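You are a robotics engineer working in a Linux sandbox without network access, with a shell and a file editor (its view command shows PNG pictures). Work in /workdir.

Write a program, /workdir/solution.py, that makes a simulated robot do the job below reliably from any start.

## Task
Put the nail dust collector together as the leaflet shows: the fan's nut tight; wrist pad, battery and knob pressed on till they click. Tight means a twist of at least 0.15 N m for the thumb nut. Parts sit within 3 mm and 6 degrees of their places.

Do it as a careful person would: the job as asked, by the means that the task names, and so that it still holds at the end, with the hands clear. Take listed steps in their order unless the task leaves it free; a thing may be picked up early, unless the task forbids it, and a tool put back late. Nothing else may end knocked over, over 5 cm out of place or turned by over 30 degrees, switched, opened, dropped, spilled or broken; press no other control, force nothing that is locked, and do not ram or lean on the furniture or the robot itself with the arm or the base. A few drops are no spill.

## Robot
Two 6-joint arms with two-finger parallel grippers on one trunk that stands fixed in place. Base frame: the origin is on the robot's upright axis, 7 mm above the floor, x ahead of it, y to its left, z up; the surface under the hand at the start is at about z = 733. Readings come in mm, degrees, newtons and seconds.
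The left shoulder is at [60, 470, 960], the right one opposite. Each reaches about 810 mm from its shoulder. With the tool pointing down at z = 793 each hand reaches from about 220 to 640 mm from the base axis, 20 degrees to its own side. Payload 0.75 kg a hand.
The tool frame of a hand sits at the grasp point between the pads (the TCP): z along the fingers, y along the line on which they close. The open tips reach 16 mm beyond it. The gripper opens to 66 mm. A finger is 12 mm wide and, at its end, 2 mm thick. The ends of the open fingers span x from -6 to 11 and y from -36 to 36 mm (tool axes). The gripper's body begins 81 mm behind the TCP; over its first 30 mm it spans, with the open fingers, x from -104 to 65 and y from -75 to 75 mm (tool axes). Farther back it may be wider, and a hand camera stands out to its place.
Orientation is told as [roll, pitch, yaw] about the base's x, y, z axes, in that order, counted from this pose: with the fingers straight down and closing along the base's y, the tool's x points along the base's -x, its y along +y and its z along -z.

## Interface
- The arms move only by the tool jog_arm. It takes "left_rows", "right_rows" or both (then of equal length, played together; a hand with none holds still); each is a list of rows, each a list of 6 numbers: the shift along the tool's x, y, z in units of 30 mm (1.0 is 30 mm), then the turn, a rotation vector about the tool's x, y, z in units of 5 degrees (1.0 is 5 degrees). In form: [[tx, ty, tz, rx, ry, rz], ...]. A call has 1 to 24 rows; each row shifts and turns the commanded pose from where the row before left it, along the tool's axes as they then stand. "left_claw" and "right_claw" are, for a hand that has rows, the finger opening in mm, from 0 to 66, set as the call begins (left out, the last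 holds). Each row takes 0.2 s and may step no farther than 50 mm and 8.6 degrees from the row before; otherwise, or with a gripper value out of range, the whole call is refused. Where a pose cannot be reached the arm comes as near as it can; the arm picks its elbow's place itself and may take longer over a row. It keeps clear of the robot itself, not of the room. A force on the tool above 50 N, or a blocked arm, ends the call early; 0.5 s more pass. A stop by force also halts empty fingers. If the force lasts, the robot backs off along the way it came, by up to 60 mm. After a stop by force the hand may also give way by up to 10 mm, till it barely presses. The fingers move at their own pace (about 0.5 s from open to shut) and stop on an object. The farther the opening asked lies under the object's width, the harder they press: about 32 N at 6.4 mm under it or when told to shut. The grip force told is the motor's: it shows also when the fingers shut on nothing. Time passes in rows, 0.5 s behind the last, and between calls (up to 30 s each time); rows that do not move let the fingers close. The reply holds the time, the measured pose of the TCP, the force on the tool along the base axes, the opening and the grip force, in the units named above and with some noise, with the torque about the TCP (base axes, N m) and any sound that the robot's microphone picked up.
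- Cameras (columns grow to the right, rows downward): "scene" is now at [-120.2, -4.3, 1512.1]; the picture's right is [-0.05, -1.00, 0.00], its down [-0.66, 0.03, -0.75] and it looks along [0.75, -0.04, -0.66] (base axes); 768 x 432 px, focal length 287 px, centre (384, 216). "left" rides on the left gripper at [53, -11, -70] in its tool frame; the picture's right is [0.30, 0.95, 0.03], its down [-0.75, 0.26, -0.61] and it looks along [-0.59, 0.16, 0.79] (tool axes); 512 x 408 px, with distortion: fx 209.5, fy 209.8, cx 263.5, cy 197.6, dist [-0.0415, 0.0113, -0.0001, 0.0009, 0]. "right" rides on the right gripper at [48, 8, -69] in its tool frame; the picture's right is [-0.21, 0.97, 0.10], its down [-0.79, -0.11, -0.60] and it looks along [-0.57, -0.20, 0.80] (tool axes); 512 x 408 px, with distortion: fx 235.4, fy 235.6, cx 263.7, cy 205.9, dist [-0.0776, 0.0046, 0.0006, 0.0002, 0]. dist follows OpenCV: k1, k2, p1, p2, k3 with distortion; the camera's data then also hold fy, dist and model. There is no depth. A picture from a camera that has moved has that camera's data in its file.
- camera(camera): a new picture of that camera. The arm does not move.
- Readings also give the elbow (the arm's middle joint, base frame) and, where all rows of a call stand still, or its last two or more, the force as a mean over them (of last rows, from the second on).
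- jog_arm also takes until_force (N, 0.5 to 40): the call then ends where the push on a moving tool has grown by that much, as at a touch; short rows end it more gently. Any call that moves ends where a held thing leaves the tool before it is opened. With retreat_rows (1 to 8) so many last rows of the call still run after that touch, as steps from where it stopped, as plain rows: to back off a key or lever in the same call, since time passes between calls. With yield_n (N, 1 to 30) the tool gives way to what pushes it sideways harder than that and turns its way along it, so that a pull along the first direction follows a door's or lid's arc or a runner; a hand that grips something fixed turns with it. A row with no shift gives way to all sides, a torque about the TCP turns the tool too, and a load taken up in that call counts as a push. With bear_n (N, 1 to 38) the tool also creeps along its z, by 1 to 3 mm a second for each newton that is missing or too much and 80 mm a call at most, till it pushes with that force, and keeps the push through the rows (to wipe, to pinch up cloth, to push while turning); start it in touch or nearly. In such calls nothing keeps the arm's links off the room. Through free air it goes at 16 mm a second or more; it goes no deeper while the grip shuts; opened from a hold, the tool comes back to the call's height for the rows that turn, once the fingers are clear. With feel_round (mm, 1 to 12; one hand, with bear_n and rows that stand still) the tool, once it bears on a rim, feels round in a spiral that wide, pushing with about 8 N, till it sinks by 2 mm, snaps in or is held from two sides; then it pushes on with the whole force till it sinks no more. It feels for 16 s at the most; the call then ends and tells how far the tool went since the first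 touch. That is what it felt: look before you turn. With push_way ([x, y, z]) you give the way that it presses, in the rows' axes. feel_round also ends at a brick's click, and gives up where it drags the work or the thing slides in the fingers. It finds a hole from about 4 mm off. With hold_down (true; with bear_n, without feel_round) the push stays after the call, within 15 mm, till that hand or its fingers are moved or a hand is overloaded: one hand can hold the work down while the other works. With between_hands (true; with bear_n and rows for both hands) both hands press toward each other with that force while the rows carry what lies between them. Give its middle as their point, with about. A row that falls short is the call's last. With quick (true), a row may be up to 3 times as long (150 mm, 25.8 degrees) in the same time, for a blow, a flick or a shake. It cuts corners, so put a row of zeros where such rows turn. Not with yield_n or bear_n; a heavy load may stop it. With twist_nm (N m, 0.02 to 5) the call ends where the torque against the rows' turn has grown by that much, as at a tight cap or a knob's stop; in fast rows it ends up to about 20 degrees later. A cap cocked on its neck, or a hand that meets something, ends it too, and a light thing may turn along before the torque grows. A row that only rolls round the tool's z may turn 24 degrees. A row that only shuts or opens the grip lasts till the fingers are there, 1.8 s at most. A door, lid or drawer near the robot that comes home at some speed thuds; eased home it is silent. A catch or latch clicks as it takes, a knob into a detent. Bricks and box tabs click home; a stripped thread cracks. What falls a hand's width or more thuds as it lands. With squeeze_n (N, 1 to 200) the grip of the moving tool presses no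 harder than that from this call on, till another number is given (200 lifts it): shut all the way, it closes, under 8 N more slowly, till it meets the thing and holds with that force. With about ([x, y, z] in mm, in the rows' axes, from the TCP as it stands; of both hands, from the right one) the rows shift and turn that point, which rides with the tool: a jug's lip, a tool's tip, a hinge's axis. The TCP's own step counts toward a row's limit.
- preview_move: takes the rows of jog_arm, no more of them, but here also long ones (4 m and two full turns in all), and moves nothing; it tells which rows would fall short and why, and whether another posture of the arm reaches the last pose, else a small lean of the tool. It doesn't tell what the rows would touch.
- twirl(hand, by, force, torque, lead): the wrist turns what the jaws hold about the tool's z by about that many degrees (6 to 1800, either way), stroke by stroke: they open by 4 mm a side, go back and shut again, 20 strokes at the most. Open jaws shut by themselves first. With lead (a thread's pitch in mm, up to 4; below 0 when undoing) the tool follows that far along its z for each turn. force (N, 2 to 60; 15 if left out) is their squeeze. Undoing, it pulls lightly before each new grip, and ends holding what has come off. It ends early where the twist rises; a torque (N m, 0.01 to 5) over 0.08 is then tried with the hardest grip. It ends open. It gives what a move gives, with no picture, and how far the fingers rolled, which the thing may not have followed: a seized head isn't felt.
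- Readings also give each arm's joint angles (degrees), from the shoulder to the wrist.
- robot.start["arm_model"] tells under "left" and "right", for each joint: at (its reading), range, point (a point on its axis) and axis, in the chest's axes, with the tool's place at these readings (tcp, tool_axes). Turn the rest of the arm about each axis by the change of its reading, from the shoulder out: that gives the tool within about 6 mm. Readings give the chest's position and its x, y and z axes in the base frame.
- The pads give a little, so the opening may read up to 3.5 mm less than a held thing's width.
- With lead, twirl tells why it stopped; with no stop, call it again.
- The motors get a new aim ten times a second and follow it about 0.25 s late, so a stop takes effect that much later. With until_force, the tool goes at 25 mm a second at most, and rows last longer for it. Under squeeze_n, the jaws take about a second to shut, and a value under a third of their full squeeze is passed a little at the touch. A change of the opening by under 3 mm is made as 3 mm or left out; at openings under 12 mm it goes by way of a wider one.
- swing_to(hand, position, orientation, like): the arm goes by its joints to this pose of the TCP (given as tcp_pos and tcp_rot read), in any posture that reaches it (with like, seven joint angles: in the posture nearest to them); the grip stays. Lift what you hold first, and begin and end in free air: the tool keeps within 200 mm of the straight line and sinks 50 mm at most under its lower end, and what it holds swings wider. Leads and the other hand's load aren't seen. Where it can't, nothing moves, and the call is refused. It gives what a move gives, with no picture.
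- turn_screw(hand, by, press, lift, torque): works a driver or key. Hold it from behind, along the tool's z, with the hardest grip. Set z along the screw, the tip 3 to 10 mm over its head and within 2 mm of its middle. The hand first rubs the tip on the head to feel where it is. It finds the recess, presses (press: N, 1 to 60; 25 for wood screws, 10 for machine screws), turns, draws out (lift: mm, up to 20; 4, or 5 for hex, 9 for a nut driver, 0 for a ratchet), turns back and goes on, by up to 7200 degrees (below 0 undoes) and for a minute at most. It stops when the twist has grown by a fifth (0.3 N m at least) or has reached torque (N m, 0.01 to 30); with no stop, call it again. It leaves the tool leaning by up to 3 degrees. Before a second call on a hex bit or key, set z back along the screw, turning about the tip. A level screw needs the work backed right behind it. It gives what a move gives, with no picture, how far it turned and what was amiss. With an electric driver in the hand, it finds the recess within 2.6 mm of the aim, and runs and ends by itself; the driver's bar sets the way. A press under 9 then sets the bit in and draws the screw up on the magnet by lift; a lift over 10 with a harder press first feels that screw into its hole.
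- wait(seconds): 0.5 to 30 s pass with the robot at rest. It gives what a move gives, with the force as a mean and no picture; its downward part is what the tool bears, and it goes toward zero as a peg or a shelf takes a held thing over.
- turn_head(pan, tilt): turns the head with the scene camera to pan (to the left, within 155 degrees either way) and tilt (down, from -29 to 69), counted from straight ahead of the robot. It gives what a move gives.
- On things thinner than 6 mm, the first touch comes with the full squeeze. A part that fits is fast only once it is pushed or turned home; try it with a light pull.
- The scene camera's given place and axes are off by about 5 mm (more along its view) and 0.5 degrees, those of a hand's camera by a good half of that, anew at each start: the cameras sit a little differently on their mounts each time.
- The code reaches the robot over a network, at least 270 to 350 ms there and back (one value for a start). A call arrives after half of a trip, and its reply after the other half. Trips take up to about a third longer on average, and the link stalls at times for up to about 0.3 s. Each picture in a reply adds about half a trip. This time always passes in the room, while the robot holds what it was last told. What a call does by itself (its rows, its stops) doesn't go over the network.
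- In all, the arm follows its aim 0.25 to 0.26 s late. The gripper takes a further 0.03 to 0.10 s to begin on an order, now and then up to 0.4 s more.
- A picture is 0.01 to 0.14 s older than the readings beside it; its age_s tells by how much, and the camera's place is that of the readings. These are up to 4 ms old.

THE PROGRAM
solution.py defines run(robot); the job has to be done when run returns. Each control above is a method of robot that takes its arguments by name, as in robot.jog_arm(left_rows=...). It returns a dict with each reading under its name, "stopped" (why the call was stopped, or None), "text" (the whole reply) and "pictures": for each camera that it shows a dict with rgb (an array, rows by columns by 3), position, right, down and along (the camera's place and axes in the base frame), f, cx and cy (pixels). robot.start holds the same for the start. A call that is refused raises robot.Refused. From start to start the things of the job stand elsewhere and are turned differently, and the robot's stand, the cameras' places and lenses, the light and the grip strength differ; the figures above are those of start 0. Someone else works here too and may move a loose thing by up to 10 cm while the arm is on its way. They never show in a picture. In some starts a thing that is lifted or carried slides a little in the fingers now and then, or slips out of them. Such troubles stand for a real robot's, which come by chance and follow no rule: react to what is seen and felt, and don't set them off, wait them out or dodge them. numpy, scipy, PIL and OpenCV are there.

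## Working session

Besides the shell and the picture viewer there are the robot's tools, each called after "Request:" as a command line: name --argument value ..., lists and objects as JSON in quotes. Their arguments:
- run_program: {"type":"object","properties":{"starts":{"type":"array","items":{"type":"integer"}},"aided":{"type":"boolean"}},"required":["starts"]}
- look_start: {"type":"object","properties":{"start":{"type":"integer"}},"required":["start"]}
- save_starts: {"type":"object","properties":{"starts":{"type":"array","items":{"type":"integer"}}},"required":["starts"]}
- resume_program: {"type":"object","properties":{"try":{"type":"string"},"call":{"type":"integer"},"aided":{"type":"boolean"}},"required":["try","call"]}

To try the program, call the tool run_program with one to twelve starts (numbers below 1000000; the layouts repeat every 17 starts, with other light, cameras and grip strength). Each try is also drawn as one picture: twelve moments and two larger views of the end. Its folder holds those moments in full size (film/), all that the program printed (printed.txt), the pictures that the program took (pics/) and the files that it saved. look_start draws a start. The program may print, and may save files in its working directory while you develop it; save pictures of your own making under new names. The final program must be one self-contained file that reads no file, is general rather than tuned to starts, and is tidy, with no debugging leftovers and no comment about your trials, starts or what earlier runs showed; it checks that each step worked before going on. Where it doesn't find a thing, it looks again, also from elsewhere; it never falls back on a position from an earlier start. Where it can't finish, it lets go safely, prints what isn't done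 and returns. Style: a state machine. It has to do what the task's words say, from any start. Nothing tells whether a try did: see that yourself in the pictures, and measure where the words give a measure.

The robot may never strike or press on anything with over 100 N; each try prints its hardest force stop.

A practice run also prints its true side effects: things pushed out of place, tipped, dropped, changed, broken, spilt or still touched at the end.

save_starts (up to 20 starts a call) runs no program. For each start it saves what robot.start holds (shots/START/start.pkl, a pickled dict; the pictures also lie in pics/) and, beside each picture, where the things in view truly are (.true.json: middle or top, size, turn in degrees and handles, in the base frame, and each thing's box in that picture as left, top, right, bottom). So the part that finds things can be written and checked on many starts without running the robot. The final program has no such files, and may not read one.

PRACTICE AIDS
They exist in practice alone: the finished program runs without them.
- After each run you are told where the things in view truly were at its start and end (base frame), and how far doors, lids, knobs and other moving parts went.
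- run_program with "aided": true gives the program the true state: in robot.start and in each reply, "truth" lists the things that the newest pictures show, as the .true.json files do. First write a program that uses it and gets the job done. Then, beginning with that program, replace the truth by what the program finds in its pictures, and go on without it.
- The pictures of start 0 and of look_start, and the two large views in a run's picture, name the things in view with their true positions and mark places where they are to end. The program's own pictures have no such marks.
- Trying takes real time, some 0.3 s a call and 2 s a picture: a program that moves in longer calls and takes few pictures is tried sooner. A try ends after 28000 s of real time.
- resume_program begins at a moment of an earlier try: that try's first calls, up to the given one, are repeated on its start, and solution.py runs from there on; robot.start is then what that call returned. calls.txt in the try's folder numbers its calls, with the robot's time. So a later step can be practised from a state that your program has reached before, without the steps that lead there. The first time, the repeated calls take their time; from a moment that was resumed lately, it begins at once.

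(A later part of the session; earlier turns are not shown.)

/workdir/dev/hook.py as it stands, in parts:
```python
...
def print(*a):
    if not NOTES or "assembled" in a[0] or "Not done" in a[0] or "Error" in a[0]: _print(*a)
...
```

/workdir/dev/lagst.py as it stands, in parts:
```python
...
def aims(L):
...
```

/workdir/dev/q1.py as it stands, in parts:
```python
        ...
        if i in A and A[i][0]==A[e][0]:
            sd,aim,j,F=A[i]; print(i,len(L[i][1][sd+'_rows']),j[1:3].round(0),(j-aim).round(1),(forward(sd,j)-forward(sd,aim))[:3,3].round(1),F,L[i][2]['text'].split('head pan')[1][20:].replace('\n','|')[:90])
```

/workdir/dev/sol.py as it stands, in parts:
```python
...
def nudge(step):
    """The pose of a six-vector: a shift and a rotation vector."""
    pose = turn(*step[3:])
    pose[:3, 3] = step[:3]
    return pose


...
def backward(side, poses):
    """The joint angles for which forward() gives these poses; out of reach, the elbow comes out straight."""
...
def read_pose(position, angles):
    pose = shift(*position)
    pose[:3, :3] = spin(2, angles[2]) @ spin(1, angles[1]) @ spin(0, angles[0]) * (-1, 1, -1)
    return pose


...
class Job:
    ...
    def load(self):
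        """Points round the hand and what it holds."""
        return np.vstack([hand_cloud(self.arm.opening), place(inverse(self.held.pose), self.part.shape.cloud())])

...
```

```bash
cd /workdir; cat src/g_bench.py; sed -n 60,130p src/a_geometry.py
```

```text
# ---------------------------------------------------------------- the bench

def hand_cloud(opening):
    """Points on the fingers, and round the gripper's body, its camera and the wrist with some room to spare."""
    sections = np.array(FINGER)[::-1]
    finger = [(np.interp(z, sections[:, 0], sections[:, i]), np.interp(z, sections[:, 0], sections[:, j]) + opening / 2, z)
              for z in (TIP, 4, -8, -20, -32, -48, -64) for i in (1, 2) for j in (3, 4)]
    return np.vstack([finger, np.multiply(finger, (1, -1, 1)), lattice((-110, -80, -118), (70, 80, -75), 45),
                      lattice((35, -35, -55), (72, 35, -55), 40), lattice((-45, -45, -240), (45, 45, -160), 90)])


def hand_shape(opening):
    """Boxes round the fingers, the gripper's body, its camera and the wrist."""
    finger = hand_cloud(opening)[:28].reshape(7, 4, 3)
    pieces = [np.vstack(finger[i:i + 2]) * (1, side, 1) for i in range(6) for side in (-1, 1)]
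    return Shape(*[Box(piece.min(0), piece.max(0)) for piece in pieces], Box((-104, -75, -118), (65, 75, -70)),
                 Box((35, -35, -80), (72, 35, -55)), Box((-45, -45, -240), (45, 45, -118)))


def lying(name, rest):
    """The stance of a part that may lie on the table or on a board."""
    return [(shift(z=0.0 if name == 'base' else BOARD / 2) @ rest.pose, rest.period)]


def opened(mask, size):
    """The mask without what is narrower than so many cells."""
    return cv2.morphologyEx(mask.astype(np.uint8), cv2.MORPH_OPEN, np.ones((size, size))) > 0


class Bench:
    """Where the things are, and where the table is free."""
    LOW, HIGH, PITCH = np.array([200.0, -700.0]), np.array([840.0, 700.0]), 4.0

    def __init__(self):
        self.shapes, self.poses = dict(SHAPES), {}
        self.fitted = []  # the base and what is on it
        self.fixed = ['base']  # those of them that are known to sit right and cannot spin
        self.overview = None  # the newest picture of the scene camera

    def move(self, name, pose):
        """Notes a new pose; the base and what is fitted to it move as one."""
        change = pose @ np.linalg.inv(self.poses.setdefault(name, pose))
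        for other in self.fitted if name in self.fitted else [name]:
            self.poses[other] = change @ self.poses[other]

    def look_of(self, name):
        if name != 'base' or 'duct' not in self.fixed:
            return SHAPES[name]
        return Assembly([(SHAPES[piece], inverse(self.poses['base']) @ self.poses[piece]) for piece in self.fixed])

    def others(self, *names):
        return [(self.shapes[name], pose) for name, pose in self.poses.items() if name not in names]

    def clearance(self, frames, cloud, *ignored):
        """For each frame, how far the cloud placed there stays from the table and from the things."""
        points = cloud @ frames[:, :3, :3].swapaxes(1, 2) + frames[:, None, :3, 3]
        least = np.minimum(5 * (points[..., 2].min(1) + HEIGHT_DOUBT), 40)
        for shape, pose in self.others(*ignored):
            corners = place(pose, shape.cloud())
            near = ((points > corners.min(0) - 40) & (points < corners.max(0) + 40)).all(2)
            np.minimum.at(least, np.nonzero(near)[0], shape.distance(place(inverse(pose), points[near])))
        return least

    def depth(self, frame, cloud, *ignored):
        """How far the cloud can sink before it meets something."""
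        depths = np.arange(0, 400, 2.0)
        return depths[np.argmax(self.clearance(np.array([shift(z=-depth) @ frame for depth in depths]), cloud, *ignored) < 3)]

    def surface(self, name):
        """Raises a thing that seems to lie in the table or in a board."""
        floor = BOARD * any(self.sample(self.footprint(board), SHAPES[name].middle(self.poses[name])) for board in BOARDS)
        self.move(name, shift(z=max(floor - 1 - place(self.poses[name], SHAPES[name].cloud())[:, 2].min(), 0)) @ self.poses[name])

    def candidates(self, name, screens):
        """Poses at which the overview seems to show the thing, best first, leaving out what the screens explain."""
        shape, eye, found = self.look_of(name), self.overview.eye, []
        blobs = self.specks if name in ('nut', 'knob') else self.things
        for rest, y in itertools.product(PARTS[name].rests, (-430, 0, 430)):
            for score, pose in search(self.overview, shape, lying(name, rest), (520, y), (290, 225), 12):
                inner = (place(pose, shape.cloud()) + shape.middle(pose)) / 2
                ground = inner - (inner - eye) * ((inner[:, 2] - BOARD) / (inner[:, 2] - eye[2]))[:, None]
                taken = [screen.hides(place(inverse(at), ground), place(inverse(at), eye)) for screen, at in screens]
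                if np.mean(np.any(taken, 0)) < 0.5 and self.sample(self.beyond, pose[:3, 3]) < 190:
                    match = fit(shape, pose, [self.overview], (8, 8, 0.1, 0.1, 0.1, 6), (3, 2, 2))
                    outlying = max(pose[0, 3] - self.poses['leaflet'][0, 3] + 80, 0) / 250 + self.sample(self.beyond, pose[:3, 3]) / 600
                    found.append((score + 0.3 * (match.share + self.sample(blobs, ground).mean()) - outlying, match.pose))
        return [pose for _, pose in sorted(found, key=lambda item: -item[0])]

    def changes(self, earlier):
        """Points on the table or the collector where the overview differs from an earlier one."""
        new, old = (picture.plan_view(self.LOW, self.HIGH, self.PITCH, 10)[0] for picture in (self.overview, earlier))
        changed = opened(length(new - old - np.median(new - old, (0, 1))) > 0.3, 3) & (self.beyond < 190)
        points = []
        for cell in cv2.connectedComponentsWithStats(cv2.dilate(changed.astype(np.uint8), np.ones((5, 5))))[3][1:]:
            ground = np.r_[self.LOW + self.PITCH * cell[::-1], 10]
            ray = np.linspace(ground + (self.overview.eye - ground) / 6, ground, 20)
            gaps = [SHAPES[name].distance(place(inverse(self.poses[name]), ray)) for name in self.fitted]
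            points.append(ray[np.argmax(np.min([ray[:, 2], *gaps], 0) < 11)])
        return points

    def survey(self):
        """Seeks everything in the overview."""
        self.poses = {name: self.poses[name] for name in self.fitted}
        self.poses.update({name: self.find_board(name) for name in BOARDS}, trunk=np.eye(4), leaflet=self.find_leaflet())
        self.map_surfaces()
        if self.fitted:
            self.follow_collector()
        for name in ('base', 'yellow filter', 'teal filter', 'duct', 'pad', 'battery', 'nut', 'grille', 'rotor', 'knob'):
            found = [] if name in self.poses else self.candidates(name, self.others())
            if found:
                self.poses[name] = found[0]
        self.map_clutter()
        keep(self.overview.pose, {name: pose for name, pose in self.poses.items() if name in SHAPES})  #DEV

    def follow_collector(self):
        """Moves the collector if the overview shows it clearly better somewhere else."""
        known = self.poses['base']
        matches = [fit(self.look_of('base'), pose, [self.overview], (8, 8, 0.1, 0.1, 0.1, 3), (4, 3, 2, 2))
                   for pose in [known] + self.candidates('base', self.others(*self.fitted))[:3]]
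        best = max(matches, key=lambda match: match.share)
        note('follow', [round(m.share, 2) for m in matches], between(known, best.pose))  #DEV
        if best.share > max(0.55, matches[0].share + 0.08) and length(between(known, best.pose)) > 15:
            self.move('base', best.pose)

    def find_board(self, name):
        shape = SHAPES[name]
        guesses = [pose for _, pose in search(self.overview, shape, [(turn(z=-120), 60)], (470, 310 * BOARDS[name]), (140, 200), 4)]
        return max((fit(shape, pose, [self.overview], (30, 30, 0.1, 0.1, 0.1, 8), (4, 3, 2, 2)) for pose in guesses),
                   key=lambda match: match.share * match.count).pose

    def find_leaflet(self):
        shape = SHAPES['leaflet']
        guesses = [pose for y in (-200, 0, 200) for _, pose in search(self.overview, shape, [(turn(z=-125), 70)], (760, y), (170, 110), 2)]
        return max((fit(shape, pose, [self.overview], (30, 30, 3, 0.3, 0.3, 8)) for pose in guesses),
                   key=lambda match: match.share * match.count).pose

    def map_surfaces(self):
        """Maps how far each cell lies beyond the area that the boards and the leaflet span, and where things cover it."""
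        cells = np.argwhere(np.any([self.footprint(name) for name in (*BOARDS, 'leaflet')], 0))[:, ::-1]
        hull = cv2.convexHull(np.vstack([cells, cells * (1, 0)]).astype(np.int32))
        colours, shown = self.overview.plan_view(self.LOW, self.HIGH, self.PITCH, 0)
        self.beyond = cv2.distanceTransform(cv2.fillConvexPoly(np.ones(shown.shape, np.uint8), hull, 0), cv2.DIST_L2, 5) * self.PITCH
        colours = cv2.GaussianBlur(colours, (0, 0), 0.7)
        brightness, hue = colours.mean(2), colours - colours.mean(2, keepdims=True)
        warmth, inside = hue[..., 0] - hue[..., 2], (self.beyond < 40) & (self.footprint('leaflet', True) == 0)
        wood_hue = np.median(hue[inside & (warmth > np.percentile(warmth[inside], 65))], 0)
        slate_hue = np.median(hue[inside & (warmth < np.percentile(warmth[inside], 30))], 0)
        off_wood, off_slate = (length(hue - other) / length(wood_hue - slate_hue) for other in (wood_hue, slate_hue))
        wood = off_wood < np.where(colours[..., 0] > log_colour(235), 0.6, 0.35)  # where red is overexposed, wood looks paler
        slate = (off_slate < 0.25) & (cv2.morphologyEx(brightness, cv2.MORPH_GRADIENT, np.ones((3, 3))) < 0.1)
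        slate &= brightness < np.median(brightness[inside & slate]) + 0.3
        self.things = opened(~(wood | slate) | ~shown, 3)
        self.specks = self.things & ~opened(self.things, 11)
        self.bulky = opened(~wood, 9)

    def map_clutter(self):
        """Puts boxes round whatever else stands at the far side of the table."""
        unknown = opened(self.bulky & ~np.any([self.footprint(name, True) for name in self.poses], 0), 5)
        unknown[:int((self.poses['leaflet'][0, 3] - 70 - self.LOW[0]) / self.PITCH)], unknown[-1] = False, True
        corners = [self.LOW + self.PITCH * np.array([unknown[:, column:column + 14].any(1).argmax(), column])
                   for column in range(0, unknown.shape[1], 14)]
        self.shapes['clutter'] = Shape(*[Box((x + 6, y, 0), (x + 200, y + 14 * self.PITCH, 75)) for x, y in corners])
        self.poses['clutter'] = np.eye(4)

    def sample(self, layer, points):
        cells = np.clip(np.rint((points[..., :2] - self.LOW) / self.PITCH), 0, np.array(layer.shape) - 1).astype(int)
        return layer[cells[..., 0], cells[..., 1]]

    def footprint(self, name, shadow=False):
        """The cells that the thing covers; with shadow, also those that it hides from the scene camera."""
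        points, eye = place(self.poses[name], SHAPES[name].cloud()), self.overview.eye
        if shadow:
            points = np.vstack([points, eye + (points - eye) * (eye[2] / (eye[2] - points[:, 2:]))])
        return self.cells_under(points, 6 if shadow else 2)

    def cells_under(self, points, rim):
        hull = cv2.convexHull(np.rint((points[:, :2] - self.LOW) / self.PITCH).astype(np.int32)[:, ::-1].copy())
        cells = np.zeros(((self.HIGH - self.LOW) / self.PITCH).astype(int), np.uint8)
        return cv2.polylines(cv2.fillConvexPoly(cells, hull, 1), [hull], True, 1, rim) > 0

    def room(self, height, *lifted):
        """For each cell, how far the table (or, at their height, the boards) is free round it once those things are lifted."""
        free = ~self.things
        for name in sorted(self.poses.keys() & {'leaflet', *PARTS}, key=lambda name: name not in lifted):
            free[self.footprint(name, name in lifted)] = name in lifted
        for name in BOARDS:
            for fixture in SHAPES[name].solids[1:]:
                free &= ~self.cells_under(place(self.poses[name], fixture.cloud()), 2)
        free &= (np.any([self.footprint(name) for name in BOARDS], 0) == (height > 0)) & (self.beyond < 85)
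        return cv2.distanceTransform(np.pad(free, 1).astype(np.uint8), cv2.DIST_L2, 5)[1:-1, 1:-1] * self.PITCH
    pose[..., :3, 3] *= scale
    return pose


def length(vectors):
    return np.linalg.norm(vectors, axis=-1)


def unit(vectors):
    return vectors / (length(vectors)[..., None] + 1e-9)


def bearing(vector):
    return np.degrees(np.arctan2(vector[1], vector[0]))


def arccos(value):
    return np.degrees(np.arccos(np.clip(value, -1, 1)))


def ring(count):
    """Unit vectors spread evenly round the z axis."""
    angles = np.arange(count) * 2 * np.pi / count
    return np.c_[np.cos(angles), np.sin(angles), np.zeros(count)]


def lattice(low, high, pitch):
    """Points that fill a box, its corners included."""
    axes = [np.linspace(a, b, math.ceil((b - a) / pitch) + 1) for a, b in zip(low, high)]
    return np.stack(np.meshgrid(*axes, indexing='ij'), -1).reshape(-1, len(low))


class Box:
    def __init__(self, low, high):
        self.low, self.high = np.array(low, float), np.array(high, float)

    def distance(self, points):
        beyond = np.maximum(self.low - points, points - self.high)
        return length(np.maximum(beyond, 0)) + np.minimum(beyond.max(-1), 0)

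    def hides(self, points, eye):
        rays = np.where(np.abs(eye - points) < 1e-6, 1e-6, eye - points)
        a, b = (self.low + 0.4 - points) / rays, (self.high - 0.4 - points) / rays
        return np.maximum(np.minimum(a, b).max(1), 0) < np.minimum(np.maximum(a, b).min(1), 1)

    def cloud(self):
        return lattice(self.low, self.high, 20)


class Drum:
    """An upright cylinder."""

    def __init__(self, radius, bottom, top, x=0.0, y=0.0):
        self.radius, self.bottom, self.top, self.axis = radius, bottom, top, np.array([x, y])

    def distance(self, points):
        beyond = np.c_[length(points[:, :2] - self.axis) - self.radius,
                       np.maximum(self.bottom - points[:, 2], points[:, 2] - self.top)]
        return length(np.maximum(beyond, 0)) + np.minimum(beyond.max(-1), 0)

    def hides(self, points, eye):
        rays = np.where(np.abs(eye - points) < 1e-6, 1e-6, eye - points)
        a, b = ((z - points[:, 2]) / rays[:, 2] for z in (self.bottom + 0.4, self.top - 0.4))
        enter, leave = np.maximum(np.minimum(a, b), 0), np.minimum(np.maximum(a, b), 1)
        start, along = points[:, :2] - self.axis, rays[:, :2]
        nearest = np.clip(-(start * along).sum(1) / (along ** 2).sum(1), enter, leave)
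        return (enter < leave) & (length(start + along * nearest[:, None]) < self.radius - 0.4)

    def cloud(self):
        disc = np.vstack([ring(12) * self.radius, ring(5) * self.radius / 2])
        return np.vstack([disc + [*self.axis, z] for z in (self.bottom, self.top)])
```

```bash
cd /workdir/dev; cat lagst.py; cat dv.py; cat u.sh s.sh n.sh; cat mk.py
```

```text
from dv import *
def aims(L):
    A={}; out={}
    for i,(n,k,o) in enumerate(L):
        if n=='swing_to': A[k['hand']]=read_pose(k['position'],k['orientation'])
        if n=='jog_arm':
            s='left' if 'left_rows' in k else 'right'
            if s not in A: continue
            for r in k[s+'_rows']: A[s]=A[s]@nudge(np.multiply(r,(30,30,30,5,5,5)))
            out[i]=(s,backward(s,A[s]),backward(s,read_pose(o[s+'_tcp_pos'],o[s+'_tcp_rot'])),o[s+'_wrist_force'])
    return out
def stat(runs):
    D={0:[[] for _ in range(6)],1:[[] for _ in range(6)]}; M={0:[[] for _ in range(6)],1:[[] for _ in range(6)]}; U=[[] for _ in range(6)]; n=[]
    for r,s in runs:
        L=load(r,s); A=aims(L); prev={}
        for l in open(f'/workdir/runs/{r:03d}_start{s}/notes.txt'):
            w=l.split()
            if len(w)>2 and w[1]=='settled': prev={}; n.append(int(w[2]))
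            if len(w)>2 and w[1]=='moved' and int(w[0]) in A:
                i=int(w[0]); lag=A[i][2]-A[i][1]; k=int(w[2][1])
                for j in range(6):
                    if w[2][j]=='1':
                        M[k][j].append(lag[j])
                        if (k,j) in prev: D[k][j].append(lag[j]-prev[k,j])
                        prev[k,j]=lag[j]
                    elif i-1 in A: U[j].append(A[i][2][j]-A[i-1][2][j])
    print(runs,'attempts',np.mean(n),len(n))
    for k in (0,1): print(' ',k,'mean',np.array([np.mean(x) for x in M[k]]),'sd',np.array([np.std(x) for x in M[k]]),'rep',np.array([np.std(x)/1.41 for x in D[k]]))
    print('   unmoved',np.array([np.std(x) for x in U]))
if __name__=='__main__':
    stat([(25,0),(22,0),(26,0),(27,0),(29,0),(24,6),(24,11),(24,14),(24,15)]); stat([(32,s) for s in (1,3,6,7,8)])
    L=load(32,8); A=aims(L)
    for i in (458,459,461,462,463): print(i,A[i][2].round(1),(A[i][2]-A[i][1]).round(1),A[i][3],L[i][2]['left_grip_width'])
    L=load(32,3); A=aims(L)
    for i in range(433,445,2): print(i,A[i][2].round(1),(A[i][2]-A[i][1]).round(1),A[i][3],L[i][2]['left_grip_width'])
from sol import *
from tl import *
np.set_printoptions(precision=2,suppress=True,linewidth=170)
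def given(c):
    U,_,V=np.linalg.svd(np.c_[c['right'],c['down'],c['along']]); T=shift(*c['position']); T[:3,:3]=U@V; return T
def draw(pic,items,z=2,screens=(),g=.65,reach=2):
    im=cv2.resize(gam(np.clip(pic.rgb,0,255),g),None,fx=z,fy=z,interpolation=cv2.INTER_CUBIC)
    cs,_=cv2.findContours(cv2.resize(pic.covered,None,fx=z,fy=z,interpolation=0),cv2.RETR_LIST,1); cv2.drawContours(im,cs,-1,(0,120,255),1)
    for sh,T in items:
        P,_,off,cl=pic.edges(sh,T,reach,screens)
        for a,o,c in zip(pic.pixels(P),off,cl): cv2.circle(im,tuple((((a+.5)*z-.5)*16).astype(int)),20,(0,230,0) if c>.1 and abs(o)<.8 else (255,0,0),-1,cv2.LINE_AA,4)
    return im
def crop(im,pic,P,z,w):
    u=(pic.pixels(np.array(P,float))*z).astype(int); im=cv2.copyMakeBorder(im,w,w,w,w,0); u=np.clip(u,0,np.array(im.shape[1::-1])-2*w)
    return im[u[1]:u[1]+2*w,u[0]:u[0]+2*w]
def geofit(build,g,free,views,reaches=(5,4,3,3,2,2,2),sig=2.,pose_sig=(.4,.4,.4,.5,.5,3)):
    """views: list of [picture,pose,screens]; fits geometry g and a small pose change per view"""
    g=dict(g); g0=dict(g); n=len(free); P0=[v[1] for v in views]
    for reach in reaches:
        sh=build(**g); ds=[build(**{**g,k:g[k]+.01}) for k in free]; N=n+6*len(views); H=np.zeros((N,N)); b=np.zeros(N); st=[]
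        for i,(pic,T,scr) in enumerate(views):
            P,S,off,cl=pic.edges(sh,T,reach,scr); I=list(range(n))+list(range(n+6*i,n+6*i+6))
            W=1/np.square(pose_sig); H[I[n:],I[n:]]+=W; b[I[n:]]-=W*between(P0[i],T)
            if len(P)<5: continue
            cols=[]
            for d in ds:
                Q=d.seen_from(T,pic.eye)[0]; D=Q[None]-P[:,None]; j=length(D).argmin(1); D=D[np.arange(len(P)),j]; D[length(D)>.1]=0; cols.append((D*S).sum(1)/.01)
            J=np.c_[np.array(cols).T,S@T[:3,:3],np.radians(np.cross(P-T[:3,3],S))@T[:3,:3]]; w=cl/(1+(off/(.35*reach))**2)**2
            H[np.ix_(I,I)]+=J.T@(J*w[:,None]); b[I]+=J.T@(w*off); st.append(np.mean((abs(off)<.8)&(cl>.1)))
        for j,k in enumerate(free): H[j,j]+=1/sig**2; b[j]-=(g[k]-g0[k])/sig**2
        x=np.linalg.solve(H,b)
        for j,k in enumerate(free): g[k]+=x[j]
        for i,v in enumerate(views): v[1]=v[1]@nudge(x[n+6*i:n+6*i+6])
    print(np.array(st),', '.join(f'{k}={v:.1f}' for k,v in g.items())); return g
import io,zlib,sol
class Dummy:
    class Refused(Exception): pass
def states(n,s): return pickle.load(open(f'/workdir/runs/{n:03d}_start{s}/states.pkl','rb'))
def job_at(n,s,call,state=None):
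    S=states(n,s); key=[k for k in S if k[0]<=call and state in(None,k[1])][-1]
    class U(pickle.Unpickler):
        def persistent_load(s,i): return Dummy() if i=='robot' else None if i=='rgb' else getattr(sol,i)
    return U(io.BytesIO(zlib.decompress(S[key]))).load()[0]
def picture_at(L,i,job):
    side=L[i][1]['camera']; S=L[i][2]['pictures'][side]
    if side=='scene': return Picture(S,job.calibration.to_work(shot_pose(S)))
    o=[x[2] for x in L[:i] if 'left_tcp_pos' in x[2]][-1]
    return job.calibration.picture(side,backward(side,read_pose(o[side+'_tcp_pos'],o[side+'_tcp_rot'])),S,o[side+'_grip_width'])
KEY={'base':'base','rotor':'rotor','duct':'duct','teal':'teal filter','yellow':'yellow filter','grille':'grille','nut':'nut','pad':'pad','battery':'battery','knob':'knob'}
def truths(L,i):
    out={}
    for x in L[:i+1]:
        for t in x[2].get('truth',[]):
            out.update({KEY[k]:t for k in KEY if k in t['name'].split() and 'board' not in t['name'] and 'towel' not in t['name'] and 'shirt' not in t['name']})
    return out
#!/bin/bash
# u.sh run : drops and setbacks of each start
for d in /workdir/runs/$(printf %03d $1)_start*; do s=${d##*start}; echo -n "[$s] "; ./n.sh $1 $s 0 99999 "SETBACK|DROPPED|Error" | sed -E 's/SETBACK //; s/stopped in row [0-9]+ \([a-z]+ hand\): //; s/ \(the readings.*//' | awk '{k=$0; sub(/^[0-9]+ /,"",k); if(k=="test drop") next; if(k==p){n++} else {if(n) printf " x%d",n+1; n=0; printf " | %s",$0}; p=k} END{if(n) printf " x%d",n+1; print ""}'; done
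#!/bin/bash
W=${W:-170} ./n.sh "$@" | grep -vE "^[0-9]+ (moved [01]|settled|follow|miss|\{|roll|== (prepare|pick|lift|choose|insert))"
#!/bin/bash
# n.sh run start from to [pattern]
awk -v a=${3:-0} -v b=${4:-99999} '$1+0>=a && $1+0<=b' /workdir/runs/$(printf %03d $1)_start$2/notes.txt | grep -E "${5:-.}" | sed -E 's/\[ +/[/g; s/ +/ /g; s/array//g; s/np.float64//g; s/\. /. /g' | sed -E "s/; the commanded.*//; s/'TRUE', /T/; s/-0\. /0 /g; s/0\. /0 /g" | cut -c1-${W:-190}
"""mk.py run start call... : pictures with marks"""
from dv import *
import sys
def marked(L,i,z=2):
    while L[i][0]!='camera': i-=1
    S=L[i][2]['pictures'][L[i][1]['camera']]; M=L[i][2].get('marks',[]); poses={}
    for cam,p in M: poses.update(p)
    return draw(Picture(S,M[-1][0] if M else np.eye(4)),[(SHAPES[k],T) for k,T in poses.items()],z)
if __name__=='__main__':
    L=load(int(sys.argv[1]),sys.argv[2]); I=[int(x) for x in sys.argv[3:]]
    sheet([marked(L,i) for i in I],2 if len(I) in(2,4) else min(3,len(I)),'a.png',I,(512,408) if len(I)>4 or len(I)==3 else (640,510))
```

```bash
cd /workdir/dev; sed -n 1,60p ../src/a_geometry.py | grep -A8 -E "def (nudge|between)"; cat > dr1.py <<'E'
from lagst import *
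for s in (72,77,68):
    L=load(39,s); A=aims(L); last={}
    print('start',s)
    for i in sorted(A):
        side,aim,j,f=A[i]; lag=j-aim
        bad=abs(lag[0])>0.45 or abs(lag[5])>0.7
        if bad and not last.get(side):
            k=L[i][1]; rows=np.array(k[side+'_rows'])
            print(i,side,lag.round(2),len(rows),np.abs(rows[:,:3]).max().round(2),np.abs(rows[:,3:]).max().round(2),[x for x in k if 'rows' not in x],np.array(f),L[i-1][0],L[i][2]['text'].split('head pan')[1][20:].replace('\n',' | ')[:100])
        last[side]=bad
E
python dr1.py | cut -c1-230 | head -70
```

```text
def nudge(step):
    """The pose of a six-vector: a shift and a rotation vector."""
    pose = turn(*step[3:])
    pose[:3, 3] = step[:3]
    return pose


def inverse(pose):
    back = np.zeros(pose.shape)
--
def between(first, second):
    """The six-vector that leads from the first pose to the second, in the first one's axes."""
    step = inverse(first) @ second
    return np.r_[step[:3, 3], np.degrees(cv2.Rodrigues(step[:3, :3])[0].ravel())]


def place(pose, points):
    return np.asarray(points, float) @ pose[:3, :3].T + pose[:3, 3]

start 72
46 right [-0.75  2.7   0.23 -0.62 -0.06  0.69] 21 0.17 0.11 [] [ 6.8  2.  -1.9] jog_arm 
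60 left [-0.36  0.3   0.52  0.27  0.26 -0.75] 14 0.87 0.25 ['left_claw'] [-4.1  1.8 -0.1] camera 
94 right [ 0.2   0.11  0.26 -0.27  0.02  0.72] 3 0.14 0.07 [] [0.4 2.6 0.5] camera 
104 right [ 0.11  3.17  1.46 -1.87 -4.15  2.62] 4 0.0 0.0 ['bear_n', 'feel_round', 'push_way'] [-2.2 -2.5  3.9] jog_arm stopped in row 4 (right hand): it sank and bears again, or is held from two sides; the commanded pos
125 right [ 0.47  1.71 -0.29 -0.06 -0.14 -0.14] 24 0.79 1.02 ['right_claw'] [4.5 1.5 0.9] camera 
127 left [ 0.78  1.25 -0.34 -0.03  0.92  0.08] 20 0.77 1.6 ['left_claw'] [-3.2  3.   1.8] jog_arm 
180 left [-0.47  0.99  0.45 -0.18 -0.31 -0.57] 22 0.84 0.39 ['left_claw'] [ 3.9 -1.4  0.7] camera 
197 right [-0.05  0.68  0.37 -0.08 -0.29  0.97] 14 0.0 4.64 [] [0.7 0.6 0. ] jog_arm 
204 right [-0.07  0.71  0.29 -0.06  0.14 -1.04] 22 0.0 2.95 ['twist_nm'] [-1.9 -3.7  1.1] jog_arm 
206 right [-0.01  0.74  0.26 -0.07 -0.03  0.7 ] 14 0.0 4.64 [] [-2.5 -5.3  0.7] jog_arm 
217 right [ 0.08  0.75  0.44 -0.22 -0.17  0.89] 14 0.0 4.64 [] [0.5 1.7 0.5] jog_arm 
236 right [ 0.08  0.71  0.6  -0.22 -0.13  0.74] 14 0.0 4.64 [] [-1.5 -1.5  0.6] jog_arm 
241 right [  0.12   0.38   0.12  -0.3   -0.07 -48.16] 22 0.0 2.97 ['twist_nm'] [1.5 2.6 0.9] jog_arm stopped in row 21 (right hand): the torque grew by the amount asked; the commanded pose is now the m
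244 right [-0.03  1.35  0.25 -0.05 -0.14  0.74] 12 0.0 4.61 [] [ 0.9  0.7 -0.1] jog_arm 
254 right [  0.16  -0.54  -0.26  -0.34  -0.3  -38.01] 24 0.0 0.38 ['twist_nm'] [0.1 1.2 4.2] jog_arm stopped in row 6 (right hand): the torque grew by the amount asked; the commanded pose is now the me
264 right [ 0.46  1.26  0.33  0.03 -0.46  0.17] 20 0.87 1.63 ['right_claw'] [3.  0.5 1.3] camera 
281 left [ 0.46  4.14 -5.87 -0.77  3.2   0.51] 7 0.62 1.42 [] [-2.2  7.4 -3.4] jog_arm 
287 left [ 0.22  3.84 -0.84 -1.07  0.57  0.72] 5 0.31 0.46 [] [ 3.7 -5.9 -3.6] jog_arm 
290 left [ 0.26  1.31 -0.74 -0.97  0.34  0.73] 5 0.12 0.26 [] [0.1 0.7 0. ] jog_arm 
449 right [-0.15  0.45  0.23  1.59  0.82 -1.62] 24 0.84 0.58 ['right_claw'] [-5.2 -3.5  0.8] jog_arm 
463 right [ 0.    3.23  0.15 -0.55  0.05  0.88] 15 0.22 0.1 [] [ 6.   5.2 -4.5] jog_arm 
468 right [ 0.73  1.3  -0.3  -0.24 -0.08  0.53] 24 1.0 0.74 ['right_claw'] [ 4.3 -0.1  0.6] jog_arm 
488 left [-0.09  0.62  0.32 -1.11  0.62  1.05] 5 0.2 0.08 [] [-5.2  3.9  2.1] jog_arm 
538 right [-0.09 -0.03  0.44  0.71 -0.18 -0.74] 7 0.81 0.36 [] [-2.8 -2.3  7.4] jog_arm 
549 right [ 0.52  1.43  0.15  0.25 -0.77  0.31] 24 0.93 0.9 ['right_claw'] [4.  0.8 0.9] jog_arm 
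559 left [-0.69  1.71 -0.17  0.13 -0.48 -0.4 ] 24 0.73 1.64 ['left_claw'] [ 3.7 -1.3  1. ] camera 
586 left [-0.08  0.19  0.59  0.91  0.11 -1.01] 17 0.51 1.43 ['left_claw'] [0.  2.5 1. ] camera 
590 left [-0.08  0.74 -0.38 -1.19  0.38  1.17] 5 0.29 0.27 [] [ 1.8 -2.   1.2] jog_arm 
597 left [ 0.14  0.34 -0.08  0.06 -0.26 -1.61] 5 0.39 0.55 [] [ 5.9 -3.7  4.2] camera 
607 left [-0.73  1.65 -0.08  0.   -0.22 -0.74] 21 0.95 0.12 ['left_claw'] [ 2.8 -1.   1.9] camera 
625 left [-0.55  1.41 -0.58 -0.3   0.49 -0.65] 24 0.89 1.36 ['left_claw'] [ 4.3 -0.7  0.8] jog_arm 
647 left [-0.37  0.92 -0.81  0.56  0.4  -0.84] 10 0.56 1.04 ['left_claw'] [1.7 0.4 1.6] camera 
674 left [ 0.17  1.57  0.23  0.02 -0.8   0.97] 24 0.8 1.52 ['left_claw'] [3.2 0.1 0.8] camera 
709 left [ 0.55  1.61 -0.41 -0.09  0.21  0.66] 12 0.92 0.1 ['left_claw'] [ 3.7 -0.9  0.9] camera 
start 77
11 left [-0.37  1.85 -0.19  0.74 -0.16 -0.84] 16 0.26 1.44 ['left_claw'] [ 2.9 -2.1 -1.9] camera 
17 left [-0.53  1.69 -0.5   0.22 -0.06 -0.24] 22 0.85 1.41 ['left_claw'] [ 3.5 -1.1  0.2] camera 
24 right [-0.24  0.14  1.43  0.32 -0.66 -0.72] 24 0.62 1.58 ['right_claw'] [-2.5 -7.8 -0.8] camera 
43 left [-0.52  1.15 -0.01  0.24 -0.21 -0.13] 16 0.76 1.06 ['left_claw'] [ 3.3 -1.5  1. ] jog_arm 
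84 left [-0.12  2.61  2.47  1.41 -4.38 -1.97] 4 0.0 0.0 ['bear_n', 'feel_round', 'push_way'] [1.8 2.  9.5] jog_arm 
104 right [ 0.23  0.28  0.33  0.7   0.28 -0.82] 7 0.2 0.13 [] [-2.8 -2.   0.8] jog_arm 
121 right [-0.03  0.68 -0.14  0.85  0.39 -0.86] 3 0.06 0.02 [] [ 1.  -0.9  1.8] camera 
138 right [ 0.68  1.46 -0.29  0.07 -0.14  0.78] 4 0.66 0.32 ['right_claw'] [3.9 0.  1.2] jog_arm 
154 left [-0.09  0.57  0.33  0.04  0.21 -0.74] 22 0.0 2.95 ['twist_nm'] [-3.2  2.3  0. ] jog_arm 
162 left [-0.03  0.61  0.39 -0.07 -0.16  1.  ] 14 0.0 4.64 [] [-0.6  1.5  0.7] jog_arm 
170 left [-0.04  0.66  0.43 -0.01  0.03  0.98] 14 0.0 4.64 [] [-2.1  1.5  1.1] jog_arm 
181 left [-0.03  0.37  0.38  0.15 -0.14  0.75] 14 0.0 4.64 [] [ 1.5 -0.4  1.5] jog_arm 
188 left [-0.05  0.41  0.44  0.03 -0.29  1.11] 14 0.0 4.64 [] [-0.8  0.6  0.3] jog_arm 
194 left [-0.09  0.35  0.48  0.1  -0.1   1.27] 14 0.0 4.64 [] [ 0.3 -0.3  1.6] jog_arm 
198 left [  -0.02    0.37    0.52   -0.16   -0.31 -189.95] 22 0.0 2.98 ['twist_nm'] [-1.1  1.3  2.5] jog_arm stopped in row 11 (left hand): the torque grew by the amount asked; the commanded pose is now the me
208 left [  0.31  -0.36  -0.16   0.01  -0.29 -14.12] 24 0.0 0.38 ['twist_nm'] [ 1.8 -2.3  1.1] jog_arm stopped in row 19 (left hand): the torque grew by the amount asked; the commanded pose is now the me
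213 left [-0.82  1.21  0.2   0.12 -0.28 -1.11] 20 0.81 1.2 ['left_claw'] [ 3.9 -0.7  0.9] jog_arm 
245 left [-0.02  0.33  0.41  0.1  -0.25 -0.73] 4 0.14 0.12 [] [-0.2  1.7 -0.4] jog_arm 
254 left [-0.55  1.    0.29  0.15 -0.46 -0.55] 18 0.88 0.4 ['left_claw'] [3.4 0.1 0.2] camera 
264 right [-0.11  0.91 -0.47 -1.11  0.07  1.55] 6 0.17 0.05 [] [-2.6 -1.9  2. ] jog_arm 
282 right [-0.58  4.53 -2.88  0.21  1.68  0.06] 8 0.14 0.06 [] [ 4.7  6.8 -0.7] jog_arm 
295 right [ -31.83  -15.58   43.6    68.08    6.24 -106.82] 24 0.62 0.41 [] [1.6 0.4 0.1] camera stopped in row 6 (right hand): the held thing left the tool; the commanded pose is now the measured 
314 left [ 0.18  1.11 -0.18 -0.85  0.68  0.82] 5 0.2 0.34 [] [ 0.7 -1.5  0.3] jog_arm 
323 left [ 0.04  0.98 -1.04  0.99  0.65 -0.92] 6 0.11 0.11 [] [ 0.8 -0.3  1.3] jog_arm 
333 left [-0.31  1.22 -1.1   0.74  0.74 -0.74] 10 0.07 0.09 [] [ 0.2 -0.7  1.5] camera 
335 left [-0.07  0.59 -0.79  0.32  1.08 -0.75] 4 0.06 0.06 [] [-2.6  2.1  8. ] jog_arm 
381 right [-0.4   2.7   0.64  0.41  0.36 -0.75] 24 0.69 0.56 [] [-0.5  0.4 -1.9] camera 
389 right [ 0.05  0.85 -0.48 -0.84  0.54  0.77] 5 0.43 0.08 [] [1.5 1.2 0.5] jog_arm 
393 right [-0.01  0.13  0.54  0.54 -0.26 -0.75] 5 0.09 0.07 [] [-4.8 -5.3  2.1] jog_arm 
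415 right [-0.32  0.07  0.09  0.59 -0.13 -0.75] 14 0.39 1.34 ['right_claw'] [0.  0.7 2.1] camera 
422 right [-0.11  2.54  0.37 -0.51 -0.42  0.71] 13 0.17 0.1 [] [ 2.7  2.1 -4.3] jog_arm 
435 right [-0.12  0.1   0.8   0.81  0.14 -0.97] 8 0.59 0.33 [] [0.7 1.2 0.9] jog_arm 
438 right [ 0.1   0.14  0.77  0.72 -1.   -0.75] 3 0.09 0.14 [] [0.9 3.5 3.7] jog_arm 
491 left [-0.07  0.1  -0.33 -0.04  0.52 -0.75] 12 0.76 1.32 ['left_claw'] [ 0.4 -0.1  1.8] camera 
```

```bash
cd /workdir/dev; cat > dr2.py <<'E'
from lagst import *
import sys
s=int(sys.argv[1]); a,b=int(sys.argv[2]),int(sys.argv[3])
L=load(39,s); A=aims(L)
for i in range(a,b):
    if i in A:
        side,aim,j,f=A[i]; k=L[i][1]; rows=np.array(k[side+'_rows'])
        print(i,side[0],j.round(0),(j-aim).round(2),len(rows),np.array(f).round(0),'dt',round(L[i][2]['time']-[x[2]['time'] for x in L[:i] if 'time' in x[2]][-1],1),L[i][2]['text'].split('head pan')[1][20:].replace('\n',' | ')[:60])
    elif L[i][0]!='camera': print(i,L[i][0],L[i][1].get('hand'))
E
python dr2.py 72 118 140 | sed -E 's/ +/ /g'; python dr2.py 77 258 284 | sed -E 's/ +/ /g'
```

```text
119 r [ 58. 42. 69. 5. 36. 110.] [ 0.11 0.22 0.88 -0.06 0.69 -0.19] 24 [-3. -6. -0.] dt 12.9 
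120 r [ 60. 45. 67. 5. 34. 115.] [ 0.07 0.43 0.71 -0.21 0.26 0.43] 3 [-4. -6. 1.] dt 1.4 
122 r [ 63. 53. 58. 2. 30. -60.] [-0.16 0.56 0.54 -0.22 0.55 0.44] 24 [-2. -5. 1.] dt 6.5 
123 r [ 63. 53. 58. 2. 30. -61.] [-0.16 0.54 0.59 -0.11 0.19 0.04] 2 [-1. -4. 1.] dt 1.2 
125 r [ 15. -9. 105. 0. 78. -6.] [ 0.47 1.71 -0.29 -0.06 -0.14 -0.14] 24 [4. 2. 1.] dt 7.7 
126 r [ 5. -22. 114. 0. 88. 5.] [ 0.43 1.7 -0.64 0.16 -0.14 -0.07] 6 [4. 0. 1.] dt 2.1 
127 l [-40. 31. 97. -13. 53. 88.] [ 0.78 1.25 -0.34 -0.03 0.92 0.08] 20 [-3. 3. 2.] dt 4.9 
128 l [-40. 34. 98. -14. 50. 89.] [ 0.85 1.34 -1.51 -0.09 1.42 0.19] 6 [ 0. -0. 2.] dt 2.0 
130 l [-41. 36. 98. -14. 48. 89.] [ 0.86 1.33 -1.08 -0.29 1.21 0.5 ] 5 [-1. 1. 2.] dt 2.3 
131 l [-41. 36. 98. -14. 47. 89.] [ 0.77 1.47 -1.23 -0.27 0.77 0.28] 5 [ 1. -0. 1.] dt 1.9 
132 l [-41. 37. 98. -14. 47. 89.] [ 0.58 0.94 -0.99 -0.22 0.55 0.1 ] 7 [-1. 2. 6.] dt 2.2 
133 l [-41. 37. 98. -15. 48. 91.] [ 0.76 1.02 -1.2 -0.21 0.8 0.26] 5 [-1. 2. 10.] dt 1.8 
134 l [-41. 37. 97. -16. 49. 91.] [ 0.68 1.1 -1.34 -0.04 1.26 0.04] 5 [-3. 3. 17.] dt 1.9 
135 l [-41. 37. 98. -16. 49. 91.] [ 0.77 1.1 -1.29 -0.49 1.23 0.73] 5 [-4. 3. 16.] dt 1.8 
136 l [-41. 37. 98. -16. 49. 91.] [ 0.67 1.05 -1.27 -0.24 1.39 0.22] 5 [-3. 3. 11.] dt 1.8 
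137 l [-41. 37. 98. -16. 49. 91.] [ 0.71 1.07 -1.23 -0.53 1.48 0.58] 5 [-4. 2. 18.] dt 1.9 
139 l [-41. 37. 98. -15. 48. 91.] [ 0.74 1.08 -1.24 -0.25 1.11 0.61] 5 [-2. 1. 8.] dt 2.6 
259 l [-65. 40. 71. 2. 50. 122.] [-0.26 0.28 0.3 0.34 0.09 -0.32] 8 [ 0. -1. 3.] dt 3.3 
261 l [-12. -14. 109. 0. 83. 11.] [-0.33 1.52 -0.27 0.19 -0.07 0.23] 24 [ 4. -0. 2.] dt 6.8 
262 l [ -5. -22. 114. -0. 88. -5.] [-0.16 1.31 -0.19 0.13 -0.1 0.04] 5 [5. 1. 0.] dt 1.8 
263 r [ 31. 20. 125. 82. 32. -116.] [-0.14 0.7 -0.91 -0.46 0.2 0.54] 20 [2. 1. 2.] dt 5.0 
264 r [ 32. 25. 125. 88. 31. -122.] [-0.11 0.91 -0.47 -1.11 0.07 1.55] 6 [-3. -2. 2.] dt 2.0 
266 r [ 33. 28. 122. 92. 30. -125.] [-0.16 1. -0.67 -1.5 0.29 1.76] 4 [-3. -2. 2.] dt 2.3 
267 r [ 33. 29. 123. 94. 30. -128.] [ 0.09 0.86 -1.31 -1.27 0.31 1.58] 7 [1. 0. 1.] dt 2.3 
268 r [ 33. 29. 123. 90. 31. -125.] [ 0.34 0.91 -1.17 -0.69 0.21 1.03] 5 [1. 2. 3.] dt 1.9 
269 r [ 33. 29. 123. 90. 31. -125.] [ 0.24 0.87 -1.19 -1.72 0.13 1.92] 5 [-0. 0. 1.] dt 1.8 
270 r [ 33. 29. 123. 91. 31. -126.] [ 0.06 0.9 -1.14 -0.88 -0.02 1.39] 5 [1. 1. 2.] dt 1.9 
271 r [ 33. 29. 123. 92. 32. -127.] [ 0.05 0.89 -1.04 -0.64 0.12 1.05] 5 [ 1. -0. 0.] dt 1.9 
273 r [ 33. 29. 123. 92. 31. -127.] [ 0.3 0.95 -1.14 -1.15 -0.14 1.57] 5 [ 2. -1. 1.] dt 2.7 
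275 r [ 32. 29. 123. 92. 31. -127.] [ 0.27 0.91 -1.1 -1.23 -0.23 1.7 ] 5 [ 0. -0. 7.] dt 3.1 
276 r [ 32. 22. 122. 77. 32. -109.] [ 0.08 2.99 -1.02 -1.2 -0.24 1.43] 12 [ 1. 1. -2.] dt 3.3 
278 r [75. 29. 67. -3. 44. 19.] [-0.74 1.37 -0.6 0.66 0.85 -0.57] 24 [-2. -6. -1.] dt 6.5 
279 r [75. 30. 67. -3. 44. 19.] [-0.74 1.42 -0.64 0.66 0.73 -0.51] 1 [-1. -6. -1.] dt 1.1 
281 r [58. 49. 54. 14. 37. -7.] [-0.18 2.12 -1.73 -0.36 1.54 0.62] 14 [-5. -6. -1.] dt 4.4 
282 r [58. 49. 55. 15. 36. -8.] [-0.58 4.53 -2.88 0.21 1.68 0.06] 8 [ 5. 7. -1.] dt 2.4 
```

```bash
cd /workdir/dev; cat > dr3.py <<'E'
from dv import *
def aims2(L,mode):
    A={}; out={}; prev=None
    for i,(n,k,o) in enumerate(L):
        if n=='swing_to':
            A[k['hand']]=read_pose(k['position'],k['orientation']); s=k['hand']
        if n=='jog_arm':
            s='left' if 'left_rows' in k else 'right'
            if s not in A: continue
            for r in k[s+'_rows']: A[s]=A[s]@nudge(np.multiply(r,(30,30,30,5,5,5)))
            if not o['stopped'] and 'bear_n' not in k and 'twist_nm' not in k: out[i]=backward(s,read_pose(o[s+'_tcp_pos'],o[s+'_tcp_rot']))-backward(s,A[s])
        if n in('swing_to','jog_arm') and prev is not None:
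            t='left' if s=='right' else 'right'
            if t in A and ((mode&1 and n=='jog_arm' and o['stopped']) or (mode&2 and n=='swing_to') or (mode&4 and 'bear_n' in k)):
                A[t]=read_pose(prev[t+'_tcp_pos'],prev[t+'_tcp_rot'])
        if 'left_tcp_pos' in o: prev=o
    return np.array(list(out.values()))
for s in (72,77,68,84):
    L=load(39,s)
    for mode in (0,1,2,3,5,7):
        X=aims2(L,mode); print(s,mode,np.percentile(X,90,0)-np.percentile(X,10,0))
L=load(39,77)
p=None
for i,(n,k,o) in enumerate(L[:263]):
    if 'right_tcp_pos' in o and i>140:
        j=np.array(o['right_joint angles'])
        if p is None or np.abs(j-p).max()>0.05: print(i,n,o['stopped'],j)
        p=j
E
python dr3.py | cut -c1-200
```

```text
72 0 [0.52 2.5  1.52 0.64 0.97 0.92]
72 1 [0.46 2.61 1.38 0.68 0.91 0.88]
72 2 [0.52 3.33 2.01 1.8  1.16 1.3 ]
72 3 [0.52 3.33 2.01 1.8  1.16 1.3 ]
72 5 [0.46 2.61 1.38 0.68 0.91 0.88]
72 7 [0.52 3.33 2.01 1.8  1.16 1.3 ]
77 0 [0.45 2.36 1.38 0.72 0.91 0.95]
77 1 [0.46 2.37 1.27 0.96 0.82 0.97]
77 2 [0.48 3.06 1.49 1.66 0.91 1.18]
77 3 [0.48 3.06 1.49 1.66 0.91 1.18]
77 5 [0.45 2.37 1.32 1.11 0.86 1.04]
77 7 [0.48 3.06 1.49 1.66 0.91 1.18]
68 0 [0.49 2.85 1.37 0.6  0.94 0.78]
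68 1 [0.47 2.94 1.3  0.64 0.91 0.79]
68 2 [0.63 3.38 1.4  1.15 0.96 1.05]
68 3 [0.63 3.38 1.4  1.15 0.96 1.05]
68 5 [0.58 3.16 1.4  1.01 0.95 1.01]
68 7 [0.63 3.38 1.4  1.15 0.96 1.05]
84 0 [0.4  2.76 1.52 0.57 0.97 0.79]
84 1 [0.4  2.75 1.47 0.53 0.97 0.78]
84 2 [0.48 3.44 1.66 1.65 1.06 1.14]
84 3 [0.48 3.44 1.66 1.65 1.06 1.14]
84 5 [0.4  2.82 1.47 0.54 0.97 0.78]
84 7 [0.48 3.44 1.66 1.65 1.06 1.14]
141 jog_arm None [  5.3 -22.1   0.  114.1  -0.1  88.1   5.4]
145 jog_arm None [  5.2 -22.1   0.  114.1  -0.1  88.1   5.4]
153 jog_arm None [  5.2 -22.1   0.  114.2  -0.1  88.1   5.4]
154 jog_arm None [  5.2 -22.1   0.  114.2  -0.1  88.2   5.4]
198 jog_arm stopped in row 11 (left hand): the torque grew by the amount asked; the commanded pose is now the measured one [  5.3 -22.1   0.  114.2  -0.1  88.2   5.4]
```

```bash
cd /workdir/dev; sed -i 's/return np.array(list(out.values()))/return out/; /^for s in (72/,$d' dr3.py; cat >> dr3.py <<'E'
for s,I in ((72,(127,130,131,139)),(77,(263,267,270,278,281,282,283,284))):
    L=load(39,s); O=[aims2(L,m) for m in (0,1)]
    for i in I:
        if i in O[0]: print(s,i,O[0][i],O[1][i])
    print([(i,n,k.get('hand'),'L' if 'left_rows' in k else '', bool(o['stopped'])) for i,(n,k,o) in enumerate(L[:I[0]]) if n=='swing_to' or o.get('stopped') or 'bear_n' in k])
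E
python dr3.py
```

```text
72 127 [ 0.78  1.25 -0.34 -0.03  0.92  0.08] [ 0.15 -0.32  0.53  0.78  0.25 -0.53]
72 130 [ 0.86  1.33 -1.08 -0.29  1.21  0.5 ] [ 0.3  -0.18 -0.25  0.56  0.51 -0.14]
72 131 [ 0.77  1.47 -1.23 -0.27  0.77  0.28] [ 0.21 -0.03 -0.4   0.6   0.07 -0.37]
72 139 [ 0.74  1.08 -1.24 -0.25  1.11  0.61] [ 0.19 -0.42 -0.41  0.58  0.4  -0.01]
[(1, 'swing_to', 'left', '', False), (2, 'swing_to', 'right', '', False), (47, 'swing_to', 'right', '', False), (104, 'jog_arm', None, '', True), (105, 'swing_to', 'right', '', False), (112, 'swing_to', 'right', '', False)]
77 263 [-0.14  0.7  -0.91 -0.46  0.2   0.54] [-0.41 -0.64 -0.16 -0.7  -0.02  0.01]
77 267 [ 0.09  0.86 -1.31 -1.27  0.31  1.58] [-0.22 -0.4  -0.53 -1.26  0.09  0.75]
77 270 [ 0.06  0.9  -1.14 -0.88 -0.02  1.39] [-0.25 -0.36 -0.36 -0.92 -0.25  0.61]
77 278 [-0.74  1.37 -0.6   0.66  0.85 -0.57] [-0.09  0.12  0.97 -0.9   0.3   0.27]
77 281 [-0.18  2.12 -1.73 -0.36  1.54  0.62] [ 0.08  0.41  0.38 -1.18  0.56  0.6 ]
77 282 [-0.58  4.53 -2.88  0.21  1.68  0.06] [-0.3   2.86 -0.87 -0.65  0.75  0.08]
77 284 [-0.49  3.24 -1.71  0.05  1.    0.15] [-0.19  1.47  0.53 -0.9  -0.03  0.27]
[(1, 'swing_to', 'left', '', False), (2, 'swing_to', 'right', '', False), (40, 'swing_to', 'left', '', False), (52, 'swing_to', 'left', '', False), (84, 'jog_arm', None, 'L', False), (85, 'swing_to', 'left', '', False), (92, 'swing_to', 'left', '', False), (132, 'swing_to', 'right', '', False), (198, 'jog_arm', None, 'L', True), (199, 'swing_to', 'left', '', False), (208, 'jog_arm', None, 'L', True), (209, 'swing_to', 'left', '', False), (210, 'swing_to', 'left', '', False), (249, 'swing_to', 'left', '', False)]
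```

```bash
cd /workdir/dev; cat > dr4.py <<'E'
from lagst import *
import glob
G=defaultdict(list)
for d in glob.glob('/workdir/runs/03[89]_start*'):
    r=int(d.split('/')[-1][:3]); s=d.split('start')[-1]
    L=load(r,s); A=aims(L)
    full={int(l.split()[0]) for l in open(d+'/notes.txt') if 'moved 111111' in l}
    st={x:dict(rows=0,idle=0,stop=0) for x in('left','right')}
    for i,(n,k,o) in enumerate(L):
        if n=='swing_to': st[k['hand']]=dict(rows=0,idle=0,stop=0)
        if n=='jog_arm':
            a='left' if 'left_rows' in k else 'right'; b='left' if a=='right' else 'right'
            st[a]['rows']+=len(k[a+'_rows']); st[b]['idle']=1; st[b]['stop']|=bool(o['stopped'])
            if i in full and i in A: G[(st[a]['idle'],st[a]['stop'],st[a]['rows']>250)].append(A[i][2]-A[i][1])
for k in sorted(G): X=np.array(G[k]); print(k,len(X),np.median(X,0),X.std(0))
E
python dr4.py
```

```text
(0, 0, False) 160 [ 0.17  0.25 -0.01 -0.12  0.13  0.17] [0.12 0.25 0.38 0.22 0.25 0.27]
(0, 0, True) 12 [ 0.22  0.28 -0.32 -0.07  0.22  0.25] [0.1  0.36 0.33 0.19 0.3  0.26]
(1, 0, False) 99 [ 0.14  0.18  0.03 -0.15  0.04  0.21] [0.11 0.29 0.32 0.27 0.24 0.26]
(1, 0, True) 35 [ 0.16  0.35  0.12 -0.13  0.07  0.11] [0.1  0.27 0.45 0.27 0.27 0.39]
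(1, 1, False) 33 [ 0.05  1.15 -0.93 -0.34  0.52  0.37] [0.22 0.54 0.91 0.43 0.51 0.39]
(1, 1, True) 5 [ 0.7   1.2  -0.99 -0.63  0.6   0.6 ] [0.32 0.31 0.64 0.2  0.45 0.29]
```

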